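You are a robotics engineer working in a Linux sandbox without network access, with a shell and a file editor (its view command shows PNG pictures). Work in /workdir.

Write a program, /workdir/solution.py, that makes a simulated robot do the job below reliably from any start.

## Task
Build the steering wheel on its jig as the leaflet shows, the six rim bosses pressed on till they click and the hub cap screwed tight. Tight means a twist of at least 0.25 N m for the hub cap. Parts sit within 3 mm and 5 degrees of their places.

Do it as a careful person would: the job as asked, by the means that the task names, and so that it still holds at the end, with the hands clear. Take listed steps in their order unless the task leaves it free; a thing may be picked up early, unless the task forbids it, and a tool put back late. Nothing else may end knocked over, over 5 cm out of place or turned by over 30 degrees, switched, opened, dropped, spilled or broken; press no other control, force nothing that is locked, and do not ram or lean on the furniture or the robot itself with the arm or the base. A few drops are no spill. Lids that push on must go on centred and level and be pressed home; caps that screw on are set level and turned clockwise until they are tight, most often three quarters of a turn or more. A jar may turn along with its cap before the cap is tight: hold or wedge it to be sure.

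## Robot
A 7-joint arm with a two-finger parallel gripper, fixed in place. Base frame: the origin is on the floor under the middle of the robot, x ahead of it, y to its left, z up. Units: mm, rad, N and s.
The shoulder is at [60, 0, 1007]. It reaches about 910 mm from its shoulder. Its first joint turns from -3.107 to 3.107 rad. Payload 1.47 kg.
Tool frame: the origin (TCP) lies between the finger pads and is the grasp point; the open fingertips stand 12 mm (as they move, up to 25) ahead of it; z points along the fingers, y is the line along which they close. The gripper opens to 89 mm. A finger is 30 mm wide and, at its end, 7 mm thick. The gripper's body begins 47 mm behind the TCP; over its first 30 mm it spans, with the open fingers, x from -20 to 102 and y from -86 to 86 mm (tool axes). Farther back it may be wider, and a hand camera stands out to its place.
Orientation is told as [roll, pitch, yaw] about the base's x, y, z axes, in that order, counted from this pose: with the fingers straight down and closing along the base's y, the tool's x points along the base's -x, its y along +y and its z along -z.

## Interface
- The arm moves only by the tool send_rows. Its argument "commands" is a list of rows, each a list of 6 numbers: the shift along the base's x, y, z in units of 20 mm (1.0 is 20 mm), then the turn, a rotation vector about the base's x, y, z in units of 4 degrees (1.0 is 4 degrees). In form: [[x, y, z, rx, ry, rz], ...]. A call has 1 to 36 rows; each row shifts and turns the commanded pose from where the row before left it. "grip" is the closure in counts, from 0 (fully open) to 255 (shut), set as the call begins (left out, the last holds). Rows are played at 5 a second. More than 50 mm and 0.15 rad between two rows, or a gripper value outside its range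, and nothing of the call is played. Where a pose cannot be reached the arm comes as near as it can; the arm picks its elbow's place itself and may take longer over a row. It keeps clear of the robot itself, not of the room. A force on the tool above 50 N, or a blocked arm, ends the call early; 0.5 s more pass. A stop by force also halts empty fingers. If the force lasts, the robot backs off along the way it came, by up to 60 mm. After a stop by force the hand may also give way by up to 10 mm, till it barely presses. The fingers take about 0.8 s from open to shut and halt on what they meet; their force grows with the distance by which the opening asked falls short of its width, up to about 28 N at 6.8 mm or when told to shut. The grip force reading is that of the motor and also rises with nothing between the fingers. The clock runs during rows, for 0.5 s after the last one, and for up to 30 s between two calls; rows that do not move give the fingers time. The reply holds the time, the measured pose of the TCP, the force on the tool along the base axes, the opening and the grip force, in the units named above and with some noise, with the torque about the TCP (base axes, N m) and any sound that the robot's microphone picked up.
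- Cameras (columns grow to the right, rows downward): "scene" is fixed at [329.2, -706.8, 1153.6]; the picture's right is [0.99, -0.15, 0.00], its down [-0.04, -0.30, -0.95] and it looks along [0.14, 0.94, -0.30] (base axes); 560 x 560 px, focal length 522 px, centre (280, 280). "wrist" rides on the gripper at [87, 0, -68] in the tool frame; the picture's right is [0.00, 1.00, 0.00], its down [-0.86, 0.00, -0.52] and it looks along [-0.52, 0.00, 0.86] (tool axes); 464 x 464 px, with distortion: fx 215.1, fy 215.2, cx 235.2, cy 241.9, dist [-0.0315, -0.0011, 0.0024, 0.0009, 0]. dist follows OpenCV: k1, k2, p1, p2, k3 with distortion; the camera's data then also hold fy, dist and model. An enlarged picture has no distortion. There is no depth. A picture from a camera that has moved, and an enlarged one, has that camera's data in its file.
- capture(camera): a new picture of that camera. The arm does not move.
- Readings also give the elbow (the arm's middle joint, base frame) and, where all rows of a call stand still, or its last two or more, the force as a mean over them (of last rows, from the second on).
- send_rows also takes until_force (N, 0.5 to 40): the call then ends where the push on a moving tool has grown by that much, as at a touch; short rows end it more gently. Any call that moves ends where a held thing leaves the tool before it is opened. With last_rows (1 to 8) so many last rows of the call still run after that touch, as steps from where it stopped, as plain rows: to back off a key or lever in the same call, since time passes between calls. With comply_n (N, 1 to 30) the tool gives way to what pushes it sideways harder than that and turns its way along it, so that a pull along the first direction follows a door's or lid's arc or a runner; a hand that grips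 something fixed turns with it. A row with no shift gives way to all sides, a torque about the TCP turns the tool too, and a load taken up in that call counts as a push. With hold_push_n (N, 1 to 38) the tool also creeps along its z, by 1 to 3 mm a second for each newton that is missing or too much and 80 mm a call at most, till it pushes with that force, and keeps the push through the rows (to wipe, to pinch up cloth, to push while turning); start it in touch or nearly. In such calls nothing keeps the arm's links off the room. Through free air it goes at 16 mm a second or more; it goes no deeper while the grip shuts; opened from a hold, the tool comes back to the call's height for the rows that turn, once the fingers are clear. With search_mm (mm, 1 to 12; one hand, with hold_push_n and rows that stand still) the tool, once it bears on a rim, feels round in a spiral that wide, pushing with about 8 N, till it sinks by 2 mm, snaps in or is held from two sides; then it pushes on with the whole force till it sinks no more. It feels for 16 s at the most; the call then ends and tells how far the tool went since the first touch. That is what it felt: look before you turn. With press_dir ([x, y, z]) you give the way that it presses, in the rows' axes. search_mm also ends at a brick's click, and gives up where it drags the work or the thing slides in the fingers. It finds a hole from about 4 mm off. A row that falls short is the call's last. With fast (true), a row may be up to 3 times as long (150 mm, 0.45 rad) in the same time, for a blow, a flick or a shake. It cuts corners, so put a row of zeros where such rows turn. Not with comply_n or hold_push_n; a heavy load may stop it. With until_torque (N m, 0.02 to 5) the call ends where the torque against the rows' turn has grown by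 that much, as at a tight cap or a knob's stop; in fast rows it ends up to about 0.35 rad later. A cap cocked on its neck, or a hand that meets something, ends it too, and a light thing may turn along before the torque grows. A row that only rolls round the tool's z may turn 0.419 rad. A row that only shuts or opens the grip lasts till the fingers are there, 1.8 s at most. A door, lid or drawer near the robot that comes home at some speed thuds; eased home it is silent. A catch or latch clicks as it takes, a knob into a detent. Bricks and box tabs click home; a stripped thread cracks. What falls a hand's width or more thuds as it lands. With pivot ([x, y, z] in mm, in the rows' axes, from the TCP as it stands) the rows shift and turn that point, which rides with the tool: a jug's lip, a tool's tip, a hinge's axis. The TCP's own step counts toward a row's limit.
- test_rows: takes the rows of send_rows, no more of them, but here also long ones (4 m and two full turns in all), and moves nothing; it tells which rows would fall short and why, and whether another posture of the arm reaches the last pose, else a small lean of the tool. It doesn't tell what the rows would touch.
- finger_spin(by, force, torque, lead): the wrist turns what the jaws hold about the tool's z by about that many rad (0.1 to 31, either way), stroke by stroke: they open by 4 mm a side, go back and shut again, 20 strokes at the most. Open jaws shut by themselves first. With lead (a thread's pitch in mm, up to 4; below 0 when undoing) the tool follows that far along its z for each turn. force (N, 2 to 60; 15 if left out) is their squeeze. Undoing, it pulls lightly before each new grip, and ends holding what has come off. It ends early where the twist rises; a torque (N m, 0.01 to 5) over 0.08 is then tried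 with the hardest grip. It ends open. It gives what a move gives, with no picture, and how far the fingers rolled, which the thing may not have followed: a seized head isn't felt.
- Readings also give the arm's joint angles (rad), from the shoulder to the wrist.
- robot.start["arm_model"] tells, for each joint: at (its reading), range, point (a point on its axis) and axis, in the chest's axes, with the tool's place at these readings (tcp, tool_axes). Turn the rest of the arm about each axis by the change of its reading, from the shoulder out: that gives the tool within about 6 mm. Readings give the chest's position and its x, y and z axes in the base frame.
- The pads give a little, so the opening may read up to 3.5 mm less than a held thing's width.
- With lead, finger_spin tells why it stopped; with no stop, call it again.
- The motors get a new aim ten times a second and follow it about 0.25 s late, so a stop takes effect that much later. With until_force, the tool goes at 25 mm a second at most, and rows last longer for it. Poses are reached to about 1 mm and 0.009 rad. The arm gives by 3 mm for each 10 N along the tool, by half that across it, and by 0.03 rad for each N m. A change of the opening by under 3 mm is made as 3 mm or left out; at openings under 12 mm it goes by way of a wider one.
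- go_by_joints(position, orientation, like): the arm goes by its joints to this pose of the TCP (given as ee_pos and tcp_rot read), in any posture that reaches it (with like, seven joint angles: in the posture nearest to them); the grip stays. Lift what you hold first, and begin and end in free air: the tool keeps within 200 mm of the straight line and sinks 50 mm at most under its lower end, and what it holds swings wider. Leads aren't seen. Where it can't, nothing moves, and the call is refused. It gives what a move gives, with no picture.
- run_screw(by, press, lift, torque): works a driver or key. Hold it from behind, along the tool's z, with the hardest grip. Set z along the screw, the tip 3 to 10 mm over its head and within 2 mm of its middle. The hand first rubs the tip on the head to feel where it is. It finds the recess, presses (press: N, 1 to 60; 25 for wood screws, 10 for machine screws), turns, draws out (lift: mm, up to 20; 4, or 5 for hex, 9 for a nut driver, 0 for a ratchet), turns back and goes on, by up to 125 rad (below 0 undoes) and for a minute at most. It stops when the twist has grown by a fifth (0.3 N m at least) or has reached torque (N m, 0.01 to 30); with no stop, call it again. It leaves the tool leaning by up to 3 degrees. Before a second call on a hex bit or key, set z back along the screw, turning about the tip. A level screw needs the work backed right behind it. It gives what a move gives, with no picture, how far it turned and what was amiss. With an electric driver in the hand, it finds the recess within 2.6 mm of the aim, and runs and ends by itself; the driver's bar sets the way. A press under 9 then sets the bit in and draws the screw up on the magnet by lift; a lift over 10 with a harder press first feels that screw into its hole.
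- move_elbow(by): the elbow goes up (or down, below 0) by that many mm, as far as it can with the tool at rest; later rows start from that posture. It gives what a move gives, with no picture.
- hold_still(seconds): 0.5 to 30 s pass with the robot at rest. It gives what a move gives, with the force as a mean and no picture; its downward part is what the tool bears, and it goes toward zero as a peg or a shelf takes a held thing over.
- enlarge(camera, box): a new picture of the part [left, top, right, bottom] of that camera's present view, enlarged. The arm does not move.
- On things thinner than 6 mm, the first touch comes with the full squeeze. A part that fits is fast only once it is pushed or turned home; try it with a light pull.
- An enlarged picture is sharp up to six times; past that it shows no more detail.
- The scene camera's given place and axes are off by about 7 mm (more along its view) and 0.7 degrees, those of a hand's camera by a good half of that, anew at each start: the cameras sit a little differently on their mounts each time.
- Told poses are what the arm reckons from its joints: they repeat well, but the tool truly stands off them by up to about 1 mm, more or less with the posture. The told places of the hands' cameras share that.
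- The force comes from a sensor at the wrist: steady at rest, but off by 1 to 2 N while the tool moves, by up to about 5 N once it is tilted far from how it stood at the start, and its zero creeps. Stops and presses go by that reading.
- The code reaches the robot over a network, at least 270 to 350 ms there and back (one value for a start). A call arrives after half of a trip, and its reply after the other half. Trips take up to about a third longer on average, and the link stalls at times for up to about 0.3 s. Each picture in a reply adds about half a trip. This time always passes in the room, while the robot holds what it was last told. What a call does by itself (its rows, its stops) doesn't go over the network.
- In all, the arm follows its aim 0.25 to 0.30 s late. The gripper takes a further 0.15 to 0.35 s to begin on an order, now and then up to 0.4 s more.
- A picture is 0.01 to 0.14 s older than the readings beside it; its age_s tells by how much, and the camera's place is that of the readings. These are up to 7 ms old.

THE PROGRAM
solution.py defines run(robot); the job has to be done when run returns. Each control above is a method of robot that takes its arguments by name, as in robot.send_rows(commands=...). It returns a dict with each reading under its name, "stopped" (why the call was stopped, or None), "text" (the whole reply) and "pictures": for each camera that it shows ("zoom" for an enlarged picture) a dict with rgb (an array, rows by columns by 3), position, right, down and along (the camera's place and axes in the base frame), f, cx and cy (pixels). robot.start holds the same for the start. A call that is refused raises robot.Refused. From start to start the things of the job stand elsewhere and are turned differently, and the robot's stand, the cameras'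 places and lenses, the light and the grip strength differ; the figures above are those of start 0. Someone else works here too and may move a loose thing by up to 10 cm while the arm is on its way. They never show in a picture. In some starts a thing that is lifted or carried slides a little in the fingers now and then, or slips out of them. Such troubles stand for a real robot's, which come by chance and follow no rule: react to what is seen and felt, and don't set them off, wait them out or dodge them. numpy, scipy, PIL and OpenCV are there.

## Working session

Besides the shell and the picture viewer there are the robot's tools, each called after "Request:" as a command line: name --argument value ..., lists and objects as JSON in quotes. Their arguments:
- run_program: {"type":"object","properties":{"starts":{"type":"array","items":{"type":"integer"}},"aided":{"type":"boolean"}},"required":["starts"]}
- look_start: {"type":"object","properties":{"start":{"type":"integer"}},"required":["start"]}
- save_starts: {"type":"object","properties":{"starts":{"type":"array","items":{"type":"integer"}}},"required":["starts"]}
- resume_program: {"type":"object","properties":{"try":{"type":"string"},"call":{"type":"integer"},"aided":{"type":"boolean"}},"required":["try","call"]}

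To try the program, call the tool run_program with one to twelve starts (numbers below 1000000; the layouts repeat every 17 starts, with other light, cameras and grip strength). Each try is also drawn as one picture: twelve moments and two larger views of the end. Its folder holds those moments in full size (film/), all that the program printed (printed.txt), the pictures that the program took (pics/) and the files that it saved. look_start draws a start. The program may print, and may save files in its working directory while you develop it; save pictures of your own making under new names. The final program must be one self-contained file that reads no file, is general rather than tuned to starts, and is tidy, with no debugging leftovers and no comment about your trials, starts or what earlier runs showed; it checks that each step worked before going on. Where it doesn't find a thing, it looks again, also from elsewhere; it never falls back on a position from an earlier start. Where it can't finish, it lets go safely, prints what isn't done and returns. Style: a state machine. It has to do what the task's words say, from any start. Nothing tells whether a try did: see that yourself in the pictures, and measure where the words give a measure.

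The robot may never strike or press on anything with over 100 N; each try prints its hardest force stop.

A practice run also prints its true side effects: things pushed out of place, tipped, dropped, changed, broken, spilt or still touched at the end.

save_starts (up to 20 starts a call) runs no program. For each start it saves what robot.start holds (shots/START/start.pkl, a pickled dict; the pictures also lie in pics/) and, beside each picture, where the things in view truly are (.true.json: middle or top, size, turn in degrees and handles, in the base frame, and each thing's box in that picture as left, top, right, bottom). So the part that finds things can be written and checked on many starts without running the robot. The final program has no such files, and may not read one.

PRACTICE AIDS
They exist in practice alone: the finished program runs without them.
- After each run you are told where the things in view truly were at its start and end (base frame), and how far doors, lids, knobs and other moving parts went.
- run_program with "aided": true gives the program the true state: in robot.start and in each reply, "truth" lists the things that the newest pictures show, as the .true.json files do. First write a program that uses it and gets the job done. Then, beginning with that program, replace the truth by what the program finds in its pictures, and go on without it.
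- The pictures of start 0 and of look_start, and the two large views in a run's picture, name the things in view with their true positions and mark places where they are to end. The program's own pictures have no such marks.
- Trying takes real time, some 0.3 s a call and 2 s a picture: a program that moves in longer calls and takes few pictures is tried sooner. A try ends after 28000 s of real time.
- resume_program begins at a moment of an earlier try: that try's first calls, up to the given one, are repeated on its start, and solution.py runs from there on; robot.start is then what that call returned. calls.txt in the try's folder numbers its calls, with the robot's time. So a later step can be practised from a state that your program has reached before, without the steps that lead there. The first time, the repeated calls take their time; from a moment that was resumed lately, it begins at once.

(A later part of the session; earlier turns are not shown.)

View /tmp/a.png

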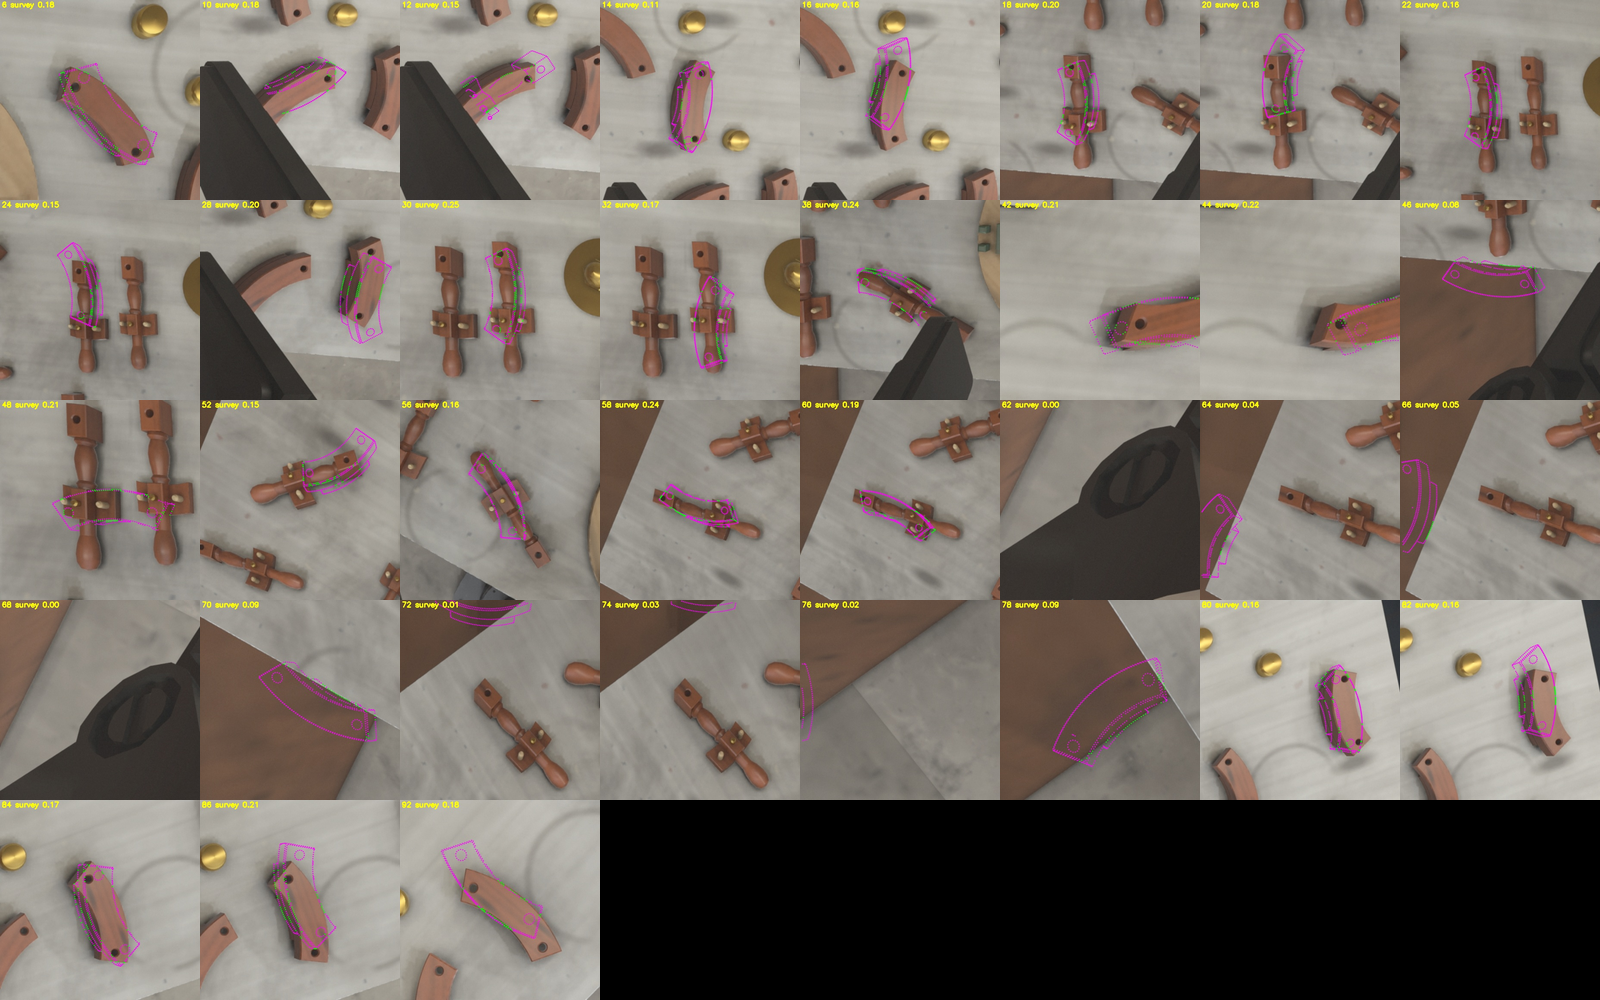

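```bash
cd /workdir/dev; ls -la; cat build.sh; cat p0_head.py p1_shape.py p2_models.py
```

```text
total 156
drwxr-xr-x 2 agent agent  4096 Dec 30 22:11 .
drwxr-xr-x 7 agent agent  4096 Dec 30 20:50 ..
-rwxr-xr-x 1 agent agent   377 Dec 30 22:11 build.sh
-rw-r--r-- 1 agent agent  1906 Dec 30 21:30 cal0.py
-rw-r--r-- 1 agent agent   658 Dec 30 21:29 data.py
-rw-r--r-- 1 agent agent  2703 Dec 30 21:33 devfit.py
-rw-r--r-- 1 agent agent  3173 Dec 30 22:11 dry.py
-rw-r--r-- 1 agent agent   268 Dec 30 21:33 f1.py
-rw-r--r-- 1 agent agent  1025 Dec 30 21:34 f2.py
-rw-r--r-- 1 agent agent  1572 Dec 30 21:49 f3.py
-rw-r--r-- 1 agent agent  1282 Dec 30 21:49 f4.py
-rw-r--r-- 1 agent agent  2343 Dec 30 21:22 lib0.py
-rw-r--r-- 1 agent agent   514 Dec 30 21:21 mont.py
-rw-r--r-- 1 agent agent   414 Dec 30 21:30 o2.py
-rw-r--r-- 1 agent agent   486 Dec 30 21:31 o3.py
-rw-r--r-- 1 agent agent   567 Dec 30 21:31 o4.py
-rw-r--r-- 1 agent agent  1155 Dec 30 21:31 ortho.py
-rw-r--r-- 1 agent agent  2409 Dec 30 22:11 p0_head.py
-rw-r--r-- 1 agent agent  7288 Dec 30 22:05 p1_shape.py
-rw-r--r-- 1 agent agent  6413 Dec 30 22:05 p2_models.py
-rw-r--r-- 1 agent agent 10909 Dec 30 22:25 p3_view.py
-rw-r--r-- 1 agent agent  3034 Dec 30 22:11 p4_kinds.py
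-rw-r--r-- 1 agent agent  5676 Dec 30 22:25 p5_arm.py
-rw-r--r-- 1 agent agent 11014 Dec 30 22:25 p6_plan.py
-rw-r--r-- 1 agent agent 15686 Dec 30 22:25 p7_machine.py
-rw-r--r-- 1 agent agent  3604 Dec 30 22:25 p9_debug.py
-rw-r--r-- 1 agent agent  6082 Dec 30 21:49 shapes_dev.py
-rw-r--r-- 1 agent agent   157 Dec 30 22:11 x_few.py
#!/bin/bash
# usage: build.sh [final | extra files]
cd /workdir/dev
cat p0_head.py p1_shape.py p2_models.py p3_view.py p4_kinds.py p5_arm.py p6_plan.py p7_machine.py > /tmp/sol.py
if [ "$1" != final ]; then cat p9_debug.py "$@" >> /tmp/sol.py; fi
python -c "import ast;ast.parse(open('/tmp/sol.py').read())" && cp /tmp/sol.py /workdir/solution.py && wc -l /workdir/solution.py
"""Builds the ship's steering wheel on its jig: spokes, rim segments, rim bosses, hub cap.

Every thing is described by a small 3D model whose edges are fitted to the hand camera's pictures.
A state machine takes one part at a time from the bench to its seat and checks each step.
Units are mm, rad, N and s; poses are 4 x 4 matrices in the base frame.
"""
from dataclasses import dataclass, field
from enum import Enum, auto
from functools import cached_property, lru_cache
from itertools import islice

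import cv2
import numpy as np
from scipy.spatial import ConvexHull
from scipy.spatial.transform import Rotation

PI = np.pi
SIXTH = PI / 3
X, Y, Z = np.eye(3)

BENCH_GUESS = 740.0     # a workbench's height, for the first look only; it is then felt
PLATE_TOP = 12.0        # the jig's plate over the bench
SHOULDER = np.array([60.0, 0.0, 1007.0])


# ---------------------------------------------------------------- poses

def pose(place=(0, 0, 0), turn=(0, 0, 0)):
    """The pose with this place and this rotation vector."""
    result = np.eye(4)
    result[:3, :3] = Rotation.from_rotvec(np.array(turn, float)).as_matrix()
    result[:3, 3] = place
    return result


def yawed(angle):
    return pose(turn=Z * angle)


def shifted(frame, shift):
    """The frame moved along the base's axes."""
    return pose(shift) @ frame


def inverse(frame):
    result = np.eye(4)
    result[:3, :3] = frame[:3, :3].T
    result[:3, 3] = -frame[:3, :3].T @ frame[:3, 3]
    return result


def apply(frame, points):
    return np.asarray(points, float) @ frame[:3, :3].T + frame[:3, 3]


def turn_between(start, end):
    """The rotation vector, in base axes, that turns one frame into the other."""
    return Rotation.from_matrix(end[:3, :3] @ start[:3, :3].T).as_rotvec()


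def heading(frame):
    return np.arctan2(frame[1, 0], frame[0, 0])


def lean(frame):
    """The angle between the frame's z and the vertical line."""
    return np.arccos(min(1.0, abs(frame[2, 2])))


def wrap(angle, period=2 * PI):
    return (angle + period / 2) % period - period / 2


def unit(vectors):
    return vectors / np.maximum(np.linalg.norm(vectors, axis=-1, keepdims=True), 1e-9)


def length(vector):
    return float(np.linalg.norm(vector))




def padded(points, margin):
    """The points, each also moved by the margin to four sides."""
    return np.vstack([points + margin * way for way in (X, -X, Y, -Y)])
# ---------------------------------------------------------------- models

class Shape:
    """A rigid thing: points along its edges, its turned surfaces, and convex solids that fill it."""

    PLANES = 16

    def __init__(self, step=2.0):
        self.step = step
        self.edges = np.zeros((0, 6))
        self.turned = np.zeros((0, 8))
        self.planes = np.zeros((0, self.PLANES, 4))
        self.spheres = np.zeros((0, 4))
        self.corners = []

    def count(self, distance):
        return max(1, int(round(distance / self.step)))

    def line(self, *points):
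        for start, end in zip(np.array(points[:-1], float), np.array(points[1:], float)):
            n = self.count(length(end - start))
            along = start + np.outer((np.arange(n) + 0.5) / n, end - start)
            self.edges = np.vstack([self.edges, np.c_[along, np.tile(unit(end - start), (n, 1))]])

    def arc(self, centre, radius, start=0.0, end=2 * PI):
        n = max(self.count(radius * (end - start)), int(2.5 * (end - start)))
        angle = start + (np.arange(n) + 0.5) / n * (end - start)
        outward = np.c_[np.cos(angle), np.sin(angle), np.zeros(n)]
        self.edges = np.vstack([self.edges, np.c_[centre + radius * outward, np.cross(Z, outward)]])

    def solid(self, corners):
        corners = np.array(corners, float)
        planes = ConvexHull(corners).equations
        planes = planes[np.unique(np.round(planes, 3) + 0.0, axis=0, return_index=True)[1]]
        middle = corners.mean(0)
        self.planes = np.vstack([self.planes, np.resize(planes, (1, self.PLANES, 4))])
        self.spheres = np.vstack([self.spheres, [*middle, np.linalg.norm(corners - middle, axis=1).max()]])
        self.corners.append(corners)

    def prism(self, outline, bottom, top, edges=True):
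        self.solid([(x, y, z) for x, y in outline for z in (bottom, top)])
        if edges:
            for z in (bottom, top):
                self.line(*[(x, y, z) for x, y in [*outline, outline[0]]])
            for x, y in outline:
                self.line((x, y, bottom), (x, y, top))

    def box(self, xs, ys, zs, edges=True):
        self.prism([(xs[0], ys[0]), (xs[1], ys[0]), (xs[1], ys[1]), (xs[0], ys[1])], *zs, edges)

    def lathe(self, origin, axis, profile, edges=True):
        """A turned body; the profile lists (distance along the axis, radius)."""
        angle = np.arange(14) * 2 * PI / 14
        circle = np.outer(np.cos(angle), Y) + np.outer(np.sin(angle), np.cross(axis, Y))
        for (t0, r0), (t1, r1) in zip(profile[:-1], profile[1:]):
            self.solid(np.vstack([origin + axis * t0 + circle * r0, origin + axis * t1 + circle * r1]))
            if edges:
                n = self.count(t1 - t0)
                part = (np.arange(n) + 0.5) / n
                rows = np.c_[origin + np.outer(t0 + part * (t1 - t0), axis), np.tile(axis, (n, 1)),
                             r0 + part * (r1 - r0), np.full(n, (r1 - r0) / (t1 - t0))]
                self.turned = np.vstack([self.turned, rows])

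    def peg(self, place, radius, bottom, top):
        """An upright pin with a tapered tip."""
        origin = np.array([*place, 0.0])
        self.lathe(origin, Z, [(bottom, radius), (top - 1.8, radius), (top, 1.8)])
        self.arc(origin + Z * bottom, radius)
        self.arc(origin + Z * top, 1.8)

    def add(self, other, frame):
        """Takes over another shape, placed at this frame."""
        rotation = frame[:3, :3].T
        edges, turned = other.edges.copy(), other.turned.copy()
        planes, spheres = other.planes.copy(), other.spheres.copy()
        for rows in (edges, turned):
            rows[:, :3], rows[:, 3:6] = apply(frame, rows[:, :3]), rows[:, 3:6] @ rotation
        planes[..., :3] = planes[..., :3] @ rotation
        planes[..., 3] -= planes[..., :3] @ frame[:3, 3]
        spheres[:, :3] = apply(frame, spheres[:, :3])
        self.edges, self.turned = np.vstack([self.edges, edges]), np.vstack([self.turned, turned])
        self.planes, self.spheres = np.vstack([self.planes, planes]), np.vstack([self.spheres, spheres])
        self.corners += [apply(frame, corners) for corners in other.corners]

    def outline(self, eye):
        """Edge points and their directions as seen from the eye, and which of them exist from there."""
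        centre, axis, radius, slope = self.turned[:, :3], self.turned[:, 3:6], self.turned[:, 6:7], self.turned[:, 7:]
        height = ((eye - centre) * axis).sum(1, keepdims=True)
        across = eye - centre - height * axis
        cos = (radius + slope * height) / np.maximum(np.linalg.norm(across, axis=1, keepdims=True), 1e-6)
        sin = np.sqrt(np.clip(1 - cos ** 2, 0, 1))
        points, tangents = [self.edges[:, :3]], [self.edges[:, 3:]]
        for side in (1, -1):
            outward = cos * unit(across) + side * sin * np.cross(axis, unit(across))
            points.append(centre + radius * outward)
            tangents.append(unit(axis + slope * outward))
        exists = np.r_[np.ones(len(self.edges), bool), np.tile(abs(cos[:, 0]) < 0.95, 2)]
        return np.vstack(points), np.vstack(tangents), exists

    def hides(self, points, eye, grow):
        """Which points have this shape, grown by so many mm, between them and the eye."""
        rays = eye - points
        offset = self.spheres[None, :, :3] - points[:, None]
        along = np.maximum(np.einsum("nsk,nk->ns", offset, unit(rays)), 0)
        point, solid = np.nonzero((offset ** 2).sum(2) - along ** 2 < (self.spheres[:, 3] + 2 * max(grow, 0)) ** 2)
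        planes = self.planes[solid]
        outside = np.einsum("mpk,mk->mp", planes[..., :3], points[point]) + planes[..., 3] - grow
        rate = np.einsum("mpk,mk->mp", planes[..., :3], rays[point])
        cross = -outside / np.where(abs(rate) < 1e-9, 1e-9, rate)
        enter = np.where(rate <= -1e-9, cross, 0).max(1, initial=0)
        leave = np.where(rate > -1e-9, cross, 1).min(1, initial=1)
        hidden = np.zeros(len(points), bool)
        hidden[point[enter < leave]] = True
        return hidden

    def clearance(self, points, enough=30.0):
        """How far, at least, the nearest of the points lies outside the shape."""
        apart = np.linalg.norm(points[:, None] - self.spheres[:, :3], axis=2) - self.spheres[:, 3]
        point, solid = np.nonzero(apart < enough)
        planes = self.planes[solid]
        outside = np.einsum("mpk,mk->mp", planes[..., :3], points[point]) + planes[..., 3]
        return float(np.maximum(outside.max(1), apart[point, solid]).min(initial=enough))

    @cached_property
    def skin(self):
        """Points all over the finished shape."""
        centre, axis, radius = self.turned[:, :3], self.turned[:, 3:6], self.turned[:, 6:7]
        rings = [centre + radius * (np.cos(a) * Y + np.sin(a) * np.cross(axis, Y)) for a in np.arange(12) * PI / 6]
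        return np.vstack([self.edges[:, :3], *rings, *self.corners])

    @cached_property
    def hull(self):
        corners = np.vstack(self.corners)
        return corners[ConvexHull(corners).vertices]


def polar(radius, angle):
    return radius * np.cos(angle), radius * np.sin(angle)


def ring(radius, height, count, start=0.0):
    return [(*polar(radius, start + 2 * PI * k / count), height) for k in range(count)]




def spoke_shape():
    """x runs from the wheel's centre along the spoke; z is 0 under it."""
    shape = Shape()
    shape.box((19.9, 47.4), (-9, 9), (0.3, 19.7))
    shape.arc((33, 0, 20), 4.1)
    shape.box((94, 121.7), (-7, 7), (7.8, 19.5))
    for side in (1, -1):
        ends = []
        for radius in (94.2, 121.9):
            angles = sorted(side * np.arcsin(y / radius) for y in (7, 24.9))
            shape.arc(Z * 0.3, radius, *angles)
            shape.arc(Z * 7.8, radius, *angles)
            ends.append((np.sqrt(radius ** 2 - 24.9 ** 2), side * 24.9))
        shape.line((*ends[0], 0.3), (*ends[1], 0.3), (*ends[1], 7.8), (*ends[0], 7.8), (*ends[0], 0.3))
        shape.prism([(94.2, 0), (121.9, 0), ends[1], ends[0]], 0, 7.8, edges=False)
        shape.peg((106.9, side * 16.45), 2.95, 7.8, 18.1)
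    shape.peg((108, 0), 3, 20, 26)
    axis = Z * 10.1
    shape.lathe(axis, X, [(48, 7), (51, 8), (54, 5.9)], edges=False)
    shape.lathe(axis, X, [(54, 5.9), (58, 7.4), (62, 8), (66, 8.2), (72, 7.85), (78, 7), (85, 5.6)])
    shape.lathe(axis, X, [(85, 5.6), (88, 7), (94, 6)], edges=False)
    shape.lathe(axis, X, [(122, 5.8), (136, 5.7), (143, 7.4), (150, 8.7), (158, 9.1), (164, 8.3), (169, 5.8), (172, 2.5)])
    return shape


def segment_shape():
    """The origin is the wheel's centre, and x runs through the segment's middle."""
    shape = Shape()

    def half_angles(gap, inset=0):
        return {radius: SIXTH / 2 - np.arcsin((gap + inset) / radius) for radius in (94 + inset, 122 - inset)}

    upper, lower = half_angles(7.6), half_angles(25.9)
    for halves, z in ((half_angles(7.6, 1), 20), (upper, 19), (upper, 9), (lower, 1.2)):
        for radius, half in halves.items():
            shape.arc(Z * z, radius, -half, half)
        for side in (1, -1):
            shape.line(*[(*polar(radius, side * half), z) for radius, half in halves.items()])
    cuts = np.linspace(-1, 1, 7)
    for halves, bottom, top in ((upper, 8.5, 19.5), (lower, 0.5, 8.5)):
        for pair in zip(cuts[:-1], cuts[1:]):
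            corners = [polar(radius, cut * half) for radius, half in halves.items() for cut in pair]
            shape.prism(corners, bottom, top, edges=False)
        for corner in [polar(radius, side * half) for radius, half in halves.items() for side in (1, -1)]:
            shape.line((*corner, bottom + 0.5), (*corner, top - 0.5))
    for side in (1, -1):
        shape.arc((*polar(108, side * 0.3713), 20), 4.55)
        shape.arc((*polar(108, side * 0.3713), 19), 3.6)
    return shape


def boss_shape():
    shape = Shape(step=1.5)
    shape.lathe(Z * 0, Z, [(0, 13.5), (7.8, 13.5), (10.3, 11.5), (12, 4)])
    for z, radius in ((0, 13.5), (7.8, 13.5), (10.3, 11.5)):
        shape.arc(Z * z, radius)
    return shape


def cap_shape():
    shape = Shape()
    shape.lathe(Z * 0, Z, [(0, 46.3), (2.15, 46.3)], edges=False)
    shape.arc(Z * 0, 46.3)
    shape.arc(Z * 2.15, 45.8)
    shape.prism([polar(18, k * SIXTH) for k in range(6)], 3.7, 15.1)
    shape.line(*[(*polar(16.8, k * SIXTH), 16.15) for k in range(7)])
    shape.arc(Z * 16.15, 13.9)
    shape.lathe(Z * 0, Z, [(17, 13.9), (20, 12.6), (23, 9.5), (25.7, 4)])
    return shape


def jig_shape():
    """The plate with the hub; the origin is on the bench, and x runs along a spoke's seat."""
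    shape, sector = Shape(step=3.0), Shape(step=2.5)
    shape.lathe(Z * 0, Z, [(0, 141), (PLATE_TOP, 141)], edges=False)
    shape.arc(Z * PLATE_TOP, 141)
    shape.lathe(Z * 0, Z, [(PLATE_TOP, 47.1), (17.6, 47.1)], edges=False)
    shape.arc(Z * PLATE_TOP, 47.1)
    shape.prism([polar(20.1, (k + 0.5) * SIXTH) for k in range(6)], 17.6, 30.9, edges=False)
    shape.lathe(Z * 0, Z, [(30.9, 15), (37.5, 15)])
    shape.arc(Z * 37.5, 15)
    shape.lathe(Z * 0, Z, [(37.5, 5.8), (49.9, 5.8), (50.9, 4.9)])
    shape.arc(Z * 50.9, 4.9)
    sector.box((98, 118.1), (-18.1, 18.1), (PLATE_TOP, 17.6))
    for side in (1, -1):
        sector.box((126.7, 135.6), (side * 6.8, side * 15), (PLATE_TOP, 27.9))
        sector.box((127.7, 134.6), (side * 7.8, side * 14), (PLATE_TOP, 30.4), edges=False)
    sector.line((43.55, -10.5, 30.9), (17.4, -10.5, 30.9), (17.4, 10.5, 30.9), (43.55, 10.5, 30.9))
    slot = np.arcsin(10.5 / 44.8)
    sector.arc(Z * 30.9, 44.8, slot, SIXTH - slot)
    wedge = [polar(21, SIXTH / 2)] + [polar(44.8, angle) for angle in (slot, SIXTH / 2, SIXTH - slot)]
    sector.prism(wedge, 17.6, 30.9, edges=False)
    sector.peg((33, 0), 2.9, 17.6, 28.9)
    sector.arc((*polar(72.05, SIXTH / 2), PLATE_TOP + 0.2), 3.7)
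    for k in range(6):
        shape.add(sector, yawed(k * SIXTH))
    return shape


def on_leaflet(left, up):
    """A point of the leaflet's face; the origin is the middle of its foot, and x runs toward its back."""
    return up * np.sin(0.53), left, up * np.cos(0.53)


def leaflet_shape():
    """The leaning leaflet with the room behind it, where its stand is."""
    shape = Shape(step=8.0)
    face = [on_leaflet(left, up) for left, up in ((216, 0), (216, 305), (-216, 305), (-216, 0))]
    shape.line(*face, face[0])
    shape.solid(face + [(200, left, 0) for left in (216, -216)])
    return shape


def fingertip(opening):
    """How far the fingertips stand ahead of the TCP."""
    return np.sqrt(55 ** 2 - (opening / 2 - 8.93) ** 2) - 30.04


@lru_cache(maxsize=None)
def hand_shape(opening):
    """The gripper in the tool frame, for an opening in whole mm."""
    shape, tip, half = Shape(step=6.0), fingertip(opening), opening / 2
    for side in (1, -1):
        shape.box((-15, 15), (side * half, side * (half + 6.5)), (tip - 38, tip))
        shape.box((-9.5, 9.5), (side * (half + 6.5), side * (half + 13)), (tip - 38, tip - 7))
    shape.step = 25.0
    for side in (1, -1):
        knuckle = [(x, side * y) for x, y in ((-15, half), (15, half), (19, half + 34), (-19, half + 34))]
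        shape.prism(knuckle, tip - 56, tip - 38)
        shape.box((-20, 20), (side * half, side * (half + 42)), (-77, tip - 56))
    shape.box((-38, 38), (-62, 62), (-190, -62))
    return shape


@lru_cache(maxsize=None)
def hand_points(opening):
    """Points on the gripper, its camera and the box on its back."""
    fittings = Shape(step=20.0)
    fittings.box((55, 104), (-30, 30), (-105, -47))
    fittings.box((-80, -38), (-30, 30), (-175, -115))
    return np.vstack([hand_shape(opening).skin, fittings.skin])


JIG, LEAFLET = jig_shape(), leaflet_shape()
```

```bash
cd /workdir/dev; cat p3_view.py p4_kinds.py p5_arm.py
```

```text
# ---------------------------------------------------------------- pictures and fitting

class View:
    """A picture with its camera; 'told' is the camera's pose as the robot reckons it."""

    def __init__(self, picture):
        axes = Rotation.from_matrix(np.array([picture[k] for k in ("right", "down", "along")], float).T)
        self.told = pose(picture["position"], axes.as_rotvec())
        self.focal = float(picture["f"])
        self.centre = np.array([picture["cx"], picture["cy"]], float) - 0.5
        self.rgb = np.asarray(picture["rgb"])[..., :3]
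        self.smooth = cv2.GaussianBlur(self.rgb.astype(np.float32), (0, 0), 0.9)
        self.camera, self.tool, self.hand = self.told, None, None

    def pixels(self, seen):
        """The pixels of points given in the camera's frame."""
        return seen[..., :2] / np.maximum(seen[..., 2:], 1.0) * self.focal + self.centre

    def project(self, points):
        return self.pixels(apply(inverse(self.camera), points))

    def inside(self, pixels, margin=0):
        return ((pixels >= margin) & (pixels <= np.array(self.rgb.shape[1::-1]) - 1 - margin)).all(-1)

    def on_level(self, pixels, height):
        """Where the rays through these pixels meet a level plane."""
        pixels = np.atleast_2d(pixels)
        rays = np.c_[(pixels - self.centre) / self.focal, np.ones(len(pixels))] @ self.camera[:3, :3].T
        return self.camera[:3, 3] + rays * ((height - self.camera[2, 3]) / np.minimum(rays[:, 2:], -1e-3))

    def colours(self, pixels):
        flat = pixels.reshape(len(pixels), -1, 2).astype(np.float32)
        found = cv2.remap(self.smooth, flat[..., 0], flat[..., 1], cv2.INTER_LINEAR, borderMode=cv2.BORDER_REPLICATE)
        return found.reshape(*pixels.shape[:-1], 3)

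    @cached_property
    def classes(self):
        """How much each pixel looks like each material, from 0 to 1. The grey bench sets the white."""
        level = np.log(self.smooth + 6)
        tint = level[..., ::2] - level[..., 1:2]
        light = np.percentile(level[..., 1], 80)
        bright = tint[(level[..., 1] >= light - 0.15) & (abs(tint).max(2) < 0.2)]
        white = np.zeros(2)
        for width in (0.3, 0.08, 0.08, 0.08):
            near = bright[np.linalg.norm(bright - white, axis=1) < width]
            white = np.median(near, axis=0) if len(near) else white
        red, blue = np.moveaxis(tint - white, 2, 0)
        margins = {"wood": ((red + 0.75 * blue) / 0.08, (red - 0.08) / 0.1),
                   "brass": ((-0.5 * blue - red - 0.02) / 0.05, (-blue - 0.15) / 0.1),
                   "green": ((-red - 0.2 * blue - 0.02) / 0.06, (0.06 - blue) / 0.06, (blue + 0.3) / 0.1),
                   "tan": ((red - 0.05) / 0.05, (-blue - red) / 0.04),
                   "grey": ((0.16 - np.hypot(red, blue)) / 0.06, (level[..., 1] - light + 0.75) / 0.15)}
        return {name: np.clip(np.min(each, axis=0), 0, 1) for name, each in margins.items()}

    def shows(self, material, points):
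        pixels = self.project(points)
        seen = self.inside(pixels)
        columns, rows = np.moveaxis((pixels * seen[..., None] + 0.5).astype(int), -1, 0)
        return self.classes[material][rows, columns] * seen

    def contrast(self, pixels, normals, reach):
        """Edge strength at steps along each normal: (steps, strength, plain slope). Hue counts over shade."""
        steps = np.arange(-np.ceil(reach) - 1.5, np.ceil(reach) + 1.6, 0.5)
        line = pixels[:, None] + normals[:, None] * steps[:, None]
        side = normals[:, None, ::-1] * (1.5, -1.5)
        colour = (self.colours(line - side) + self.colours(line) + self.colours(line + side)) / 3
        change, level = colour[:, 4:] - colour[:, :-4], colour[:, 2:-2].mean(2, keepdims=True) + 14
        hue = unit(colour[:, 2:-2] + 4)
        shade = (change * hue).sum(2, keepdims=True)
        slope = np.sqrt(((change - shade * hue) ** 2).sum(2) + 0.15 * shade[..., 0] ** 2)
        return steps[2:-2], slope / level[..., 0], np.linalg.norm(change, axis=2)


EDGE_STRENGTH = 0.035


@dataclass
class Sight:
    """One shape in one view. 'relation' gives its pose in the camera's frame for the fit's unknowns."""
    view: View
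    shape: Shape
    relation: object
    covers: list = field(default_factory=list)
    weight: float = 1.0

    def trace(self, unknowns):
        """Chooses the edge points that can be seen; covers are (shape, pose in the base frame, margin)."""
        relation = self.relation(unknowns)
        eye = inverse(relation)[:3, 3]
        points, tangents, keep = self.shape.outline(eye)
        seen = apply(relation, points)
        keep &= (seen[:, 2] > 20) & self.view.inside(self.view.pixels(seen), 4)
        keep &= abs((unit(points - eye) * tangents).sum(1)) < 0.93
        keep[keep] = ~self.shape.hides(points[keep], eye, -0.25)
        for shape, frame, margin in self.covers:
            into = inverse(frame) @ self.view.camera
            keep[keep] = ~shape.hides(apply(into, seen[keep]), into[:3, 3], margin)
        self.kept, self.points, self.tangents = keep, points[keep], tangents[keep]

    def place(self, unknowns):
        """Pixels, normals and pixels per mm of the traced points."""
        relation = self.relation(unknowns)
        seen = apply(relation, self.points)
        pixels = self.view.pixels(seen)
        along = unit(self.view.pixels(apply(relation, self.points + 0.1 * self.tangents)) - pixels)
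        return pixels, along[:, ::-1] * (1, -1), self.view.focal / np.maximum(seen[:, 2], 1.0)

    def match(self, unknowns, reach):
        """Finds the picture's edge within so many mm of each traced point."""
        pixels, self.normals, self.scale = self.place(unknowns)
        self.found, self.trust = pixels, np.zeros(len(pixels))
        if not len(pixels):
            return
        span = np.clip(reach * self.scale, 2.0, 45.0)[:, None]
        steps, strength, slope = self.view.contrast(pixels, self.normals, span.max())
        peak = np.zeros(slope.shape, bool)
        peak[:, 1:-1] = (slope[:, 1:-1] >= slope[:, :-2]) & (slope[:, 1:-1] > slope[:, 2:])
        peak &= (abs(steps) <= span) & (strength > EDGE_STRENGTH)
        merit = peak * np.sqrt(np.minimum(strength, 0.4)) * np.exp(-0.7 * (steps / span) ** 2)
        rows, best = np.arange(len(pixels)), np.clip(merit.argmax(1), 1, len(steps) - 2)
        before, at, after = (slope[rows, best + k] for k in (-1, 0, 1))
        offset = steps[best] + 0.25 * np.clip((before - after) / np.minimum(before - 2 * at + after, -1e-6), -1, 1)
        self.found = pixels + self.normals * offset[:, None]
        self.trust = (merit[rows, best] > 0) * np.minimum(strength[rows, best] / 0.12, 1.0)

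    def misses(self, unknowns):
        """How far, in mm, each traced point lies off the edge that was found for it."""
        pixels = self.view.pixels(apply(self.relation(unknowns), self.points))
        return ((pixels - self.found) * self.normals).sum(1) / self.scale

    def support(self, unknowns):
        """The share of the traced points that lie on an edge of the picture."""
        near = abs(self.misses(unknowns)) < np.maximum(0.6, 1.0 / self.scale)
        return float((near & (self.trust > 0)).sum() / max(len(near), 20))


def fit(sights, spread, reaches, start=None):
    """Robust least squares over the sights' edges. 'spread' tells how far each unknown may lie from zero."""
    spread = np.array(spread, float)
    unknowns = np.zeros(len(spread)) if start is None else np.array(start, float)
    for reach in reaches:
        for sight in sights:
            sight.trace(unknowns)
            sight.match(unknowns, reach)
        trust = np.concatenate([sight.trust * sight.weight for sight in sights])
        limit = np.concatenate([np.maximum(0.3 * reach, 0.5 / sight.scale) for sight in sights])

        def misses(values):
            return np.concatenate([sight.misses(values) for sight in sights])

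        base = misses(unknowns)
        slopes = np.array([misses(unknowns + 1e-3 * row) - base for row in np.diag(spread)]).T * 1e3
        step = np.zeros(len(spread))
        for _ in range(6):
            weights = trust / (1 + ((base + slopes @ step) / limit) ** 2) ** 2
            normal = slopes.T @ (slopes * weights[:, None]) + np.eye(len(spread))
            step = -np.linalg.solve(normal, slopes.T @ (weights * base) + unknowns / spread)
        unknowns = unknowns + step * spread
    return unknowns




@dataclass
class Pattern:
    """Where a thing shows which material: probes are (material, weight, points), and the first point is the anchor."""
    probes: list
    turns: np.ndarray
    cell: float = 4.0

    def spot(self, view, level, least=0.55):
        """The poses on a level plane at which the view shows this pattern, with their scores, the best first."""
        material, anchor = self.probes[0][0], np.array(self.probes[0][2][0], float)
        rows, columns = np.nonzero(view.classes[material] > 0.4)
        seeds = view.on_level(np.c_[columns, rows], level + anchor[2])
        seeds = seeds[np.linalg.norm((seeds - SHOULDER)[:, :2], axis=1) < 1000]
        seeds = seeds[np.unique(np.round(seeds / self.cell), axis=0, return_index=True)[1]]
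        scores = np.zeros((len(self.turns), len(seeds)))
        for score, turn in zip(scores, self.turns):
            alive = np.arange(len(seeds))
            for index, (material, weight, points) in enumerate(self.probes):
                spots = seeds[alive, None] + apply(yawed(turn), points - anchor)
                score[alive] += weight * view.shows(material, spots).mean(1)
                alive = alive[score[alive] + sum(max(w, 0) for _, w, _ in self.probes[index + 1:]) >= least]
        found = []
        while scores.size and scores.max() >= least and len(found) < 80:
            turn, seed = np.unravel_index(scores.argmax(), scores.shape)
            found.append((scores[turn, seed], pose(seeds[seed], Z * self.turns[turn]) @ pose(-anchor)))
            alike = abs(wrap(self.turns - self.turns[turn])) < 0.8
            scores[np.ix_(alike, np.linalg.norm(seeds - seeds[seed], axis=1) < 6 * self.cell)] = 0
        return found


def oval(left, up, width, height):
    return [on_leaflet(left + width * x, up + height * y) for x, y, _ in ring(1, 0, 12, 0.26)]


ALL_ROUND = np.radians(np.arange(0, 360, 5))
JIG_PATTERN = Pattern([
    ("green", 0.5, ring(108, 17, 6) + ring(109, 17, 6, 0.09) + ring(109, 17, 6, -0.09)),
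    ("tan", 0.5, ring(75, 12, 6, 0.3) + ring(125, 12, 6, SIXTH / 2)),
    ("tan", -0.5, ring(185, 6, 12))], ALL_ROUND, cell=6.0)
LEAFLET_PATTERN = Pattern([
    ("brass", 0.4, [on_leaflet(left + step, up) for left, up in ((27, 70), (156, 62), (-123, 60)) for step in (0, 9, -9)]),
    ("wood", 0.6, oval(24, 68, 51, 37) + oval(-124, 60, 39, 39)),
    ("wood", -0.6, oval(24, 68, 80, 62) + oval(-124, 60, 68, 66))], np.radians(np.arange(0, 360, 2)), cell=3.0)


# ---------------------------------------------------------------- the parts

@dataclass
class Site:
    """Where a part is gripped: the point of contact, the line of closing, and how low the fingertips go."""
    point: tuple
    angles: tuple
    width: float
    tip_height: float
    floor: float = 1.3
    cost: float = 0.0


@dataclass(eq=False)
class Kind:
    """A kind of part. Its first site is the one that it is fitted by; 'entry' is the depth of its fit."""
    name: str
    shape: Shape
    pattern: Pattern
    sites: list
    seats: list
    entry: float
    round: bool = False
    unseen_turns: tuple = (0.0,)

    @cached_property
    def middle(self):
        return (self.shape.hull.min(0) + self.shape.hull.max(0)) / 2

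    @cached_property
    def size(self):
        return float(np.linalg.norm(self.shape.hull - self.middle, axis=1).max())


ACROSS, ALONG = (PI / 2, -PI / 2), (0.0, PI)
SPOKE = Kind(
    "spoke", spoke_shape(),
    Pattern([("wood", 0.65, [(x, 0, 12) for x in (98, 24, 42, 60, 68, 78, 90, 117, 130, 150, 160, 167)]),
             ("wood", 0.35, [(x, y, 8) for x in (99, 115) for y in (19, -19)]),
             ("wood", -1.0, [(x, y, 10) for x in (30, 55, 76, 138, 160) for y in (24, -24)]
              + [(4, 0, 10), (186, 0, 10), (107, 40, 4), (107, -40, 4)])], ALL_ROUND),
    [Site((68.5, 0, 10.1), ACROSS, 16.4, 3.0), Site((33, 0, 16), ACROSS, 18.0, 3.0, cost=0.3),
     Site((155, 0, 10.1), ACROSS, 18.2, 3.0, cost=3.0)],
    [pose(Z * 18, Z * k * SIXTH) for k in range(6)], entry=13.0)
SEGMENT = Kind(
    "rim segment", segment_shape(),
    Pattern([("wood", 1.0, [(108, 0, 12)] + [(*polar(r, a), 12) for r in (100, 116) for a in (-0.4, -0.2, 0, 0.2, 0.4)]),
             ("wood", -1.0, [(*polar(r, a), 10) for r in (78, 138) for a in (-0.35, 0, 0.35)]
              + [(*polar(108, a), 12) for a in (-0.62, 0.62)])], ALL_ROUND),
    [Site((*polar(107.4, a), 16), (a, a + PI), 29.2, 4.0, cost=4 * abs(a)) for a in (0.0, 0.18, -0.18, 0.34, -0.34)],
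    [pose(Z * 18, Z * (k + 0.5) * SIXTH) for k in range(6)], entry=11.0)
BOSS = Kind(
    "rim boss", boss_shape(),
    Pattern([("brass", 1.0, [(0, 0, 7)] + ring(7, 7, 6)), ("brass", -1.0, ring(25, 5, 8))], np.zeros(1), cell=2.5),
    [Site((0, 0, 7), tuple(np.arange(24) * PI / 12), 27.0, 1.5)],
    [pose((*polar(108, k * SIXTH), 38)) for k in range(6)], entry=6.0, round=True)
CAP = Kind(
    "hub cap", cap_shape(),
    Pattern([("brass", 0.2, [(0, 0, 18)] + ring(8, 18, 4)), ("tan", 0.8, ring(24, 3, 6) + ring(38, 2, 10)),
             ("tan", -0.8, ring(60, 2, 12))], np.zeros(1)),
    [Site((0, 0, 12), tuple((np.arange(6) + 0.5) * SIXTH), 31.2, 5.5, floor=3.5)],
    [pose(Z * 38)], entry=13.0, round=True, unseen_turns=(0.0, 0.35, -0.35))
KINDS = (SPOKE, SEGMENT, BOSS, CAP)


@dataclass(eq=False)
class Part:
    kind: Kind
    pose: np.ndarray

    @property
    def middle(self):
        return apply(self.pose, self.kind.middle)

    @property
    def hull(self):
        return apply(self.pose, self.kind.shape.hull)


# ---------------------------------------------------------------- the arm

ZERO_ORIENTATION = np.diag([-1.0, 1.0, -1.0, 1.0])
POINTING_DOWN = np.diag([1.0, -1.0, -1.0, 1.0])
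FULLY_OPEN = 89
STILL = [0.0] * 6


class Setback(Exception):
    """A step didn't work out as it should."""


def reachable(tool, slack=0.0):
    """Whether the arm is long enough for this pose, with its last joint off the ends of its range."""
    x, y, z = -apply(inverse(tool), SHOULDER)
    return np.hypot(z - 247, np.hypot(x, y) - 76) < 640 + slack and abs(np.arctan2(y, x)) < 2.8 + slack / 40


def from_station(azimuth, radius, height, twist=0.0, roll=0.0, pitch=0.0):
    """A tool pose in terms of the arm: with no twist the camera is on the outside; pitch points the fingers to its side."""
    place = SHOULDER * (1, 1, 0) + (*polar(radius, azimuth), height)
    return pose(place, Z * (azimuth + twist)) @ pose(turn=(roll, -pitch, 0)) @ POINTING_DOWN


def azimuth_of(point):
    return np.arctan2(point[1] - SHOULDER[1], point[0] - SHOULDER[0])


def radius_of(point):
    return length(point[:2] - SHOULDER[:2])


def station_of(tool):
    frame = tool @ POINTING_DOWN
    swing = unit(np.cross(frame[2, :3], Z)) * np.arccos(min(1.0, frame[2, 2]))
    azimuth = azimuth_of(tool[:3, 3])
    twist = wrap(heading(frame @ pose(turn=-swing)) - azimuth)
    return np.array([azimuth, radius_of(tool[:3, 3]), tool[2, 3], twist, swing[0], -swing[1]])


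def pointing_down(place, twist):
    return from_station(azimuth_of(place), radius_of(place), place[2], twist)


class Arm:
    """The robot's controls, with the commanded pose and the hand camera's calibration kept track of."""

    def __init__(self, robot):
        self.robot = robot
        self.read(robot.start)
        self.aim = self.tool
        self.lens = View(robot.start["pictures"]["wrist"])
        self.mount = inverse(self.tool) @ self.lens.told
        self.correction = np.eye(4)

    def read(self, reply):
        turn = Rotation.from_euler("xyz", reply["tcp_rot"]).as_rotvec()
        self.tool = pose(reply["ee_pos"], turn) @ ZERO_ORIENTATION
        self.opening = float(reply["opening"])
        self.force = np.array(reply["wrist_force"], float)

    def call(self, name, **arguments):
        try:
            reply = getattr(self.robot, name)(**arguments)
        except self.robot.Refused as refusal:
            raise Setback(f"{name} was refused: {refusal}") from refusal
        if "ee_pos" in reply:
            self.read(reply)
        return reply

    def rows_through(self, targets, pace):
        rows, here = [], self.aim
        for target in targets:
            shift, turn = target[:3, 3] - here[:3, 3], turn_between(here, target)
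            count = int(max(length(shift) / pace, length(turn) / 0.14)) + 1
            rows += [[float(value) / count for value in (*shift / 20, *np.degrees(turn) / 4)]] * count
            here = target
        return rows

    def play(self, rows, end, opening=None, **options):
        """Plays rows that lead to the pose 'end' and gives the last reply."""
        if opening is not None:
            options["grip"] = int(np.clip(round((89.3 - opening) / 0.351), 0, 255))
        for first in range(0, len(rows), 36):
            reply = self.call("send_rows", commands=rows[first:first + 36], **options)
            if reply["stopped"]:
                break
        self.aim = self.tool if reply["stopped"] else end
        return reply

    def move(self, *targets, opening=None, pace=46.0):
        """A move through free air."""
        reply = self.play(self.rows_through(targets, pace), targets[-1], opening)
        if reply["stopped"] or length((self.tool - self.aim)[:3, 3]) > 4:
            self.aim = self.tool
            raise Setback(f"a move fell short: {reply['stopped']}")

    def feel(self, target, force, pace=4.0):
        """A move that ends at a touch; gives the reply."""
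        start, way = self.aim, unit((target - self.aim)[:3, 3])
        reply = self.play(self.rows_through([target], pace), target, until_force=force)
        if reply["stopped"]:
            self.aim = shifted(start, way * (way @ (self.tool - start)[:3, 3]))
        return reply

    def grip(self, opening):
        self.play([STILL], self.aim, opening)

    def swing_to(self, tool):
        """Goes by the joints into the posture with the elbow up."""
        azimuth, _, _, twist, _, _ = station_of(tool)
        orientation = Rotation.from_matrix((tool @ ZERO_ORIENTATION)[:3, :3]).as_euler("xyz")
        self.call("go_by_joints", position=tool[:3, 3].tolist(), orientation=orientation.tolist(),
                  like=[float(azimuth), 0.0, 0.0, 1.9, 0.0, 1.2, float(-twist)])
        self.aim = self.tool

    def look(self, points=None):
        """A picture from the hand's camera, enlarged to show these points, or else all of its view."""
        size = min(self.lens.rgb.shape[:2])
        box = [0, 0, size, size]
        if points is not None:
            self.lens.camera = self.tool @ self.mount @ self.correction
            pixels = np.clip(self.lens.project(points), 0, size)
            side = int(np.clip(1.1 * np.ptp(pixels, axis=0).max() + 16, size / 6 + 1, size))
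            left, top = np.clip((pixels.min(0) + pixels.max(0) - side) / 2, 0, size - side).astype(int).tolist()
            box = [left, top, left + side, top + side]
        view = View(self.call("enlarge", camera="wrist", box=box)["pictures"]["zoom"])
        self.tool = view.told @ inverse(self.mount)
        view.camera, view.tool = view.told @ self.correction, self.tool
        view.hand = (hand_shape(round(self.opening)), self.tool, 1.5)
        return view
```

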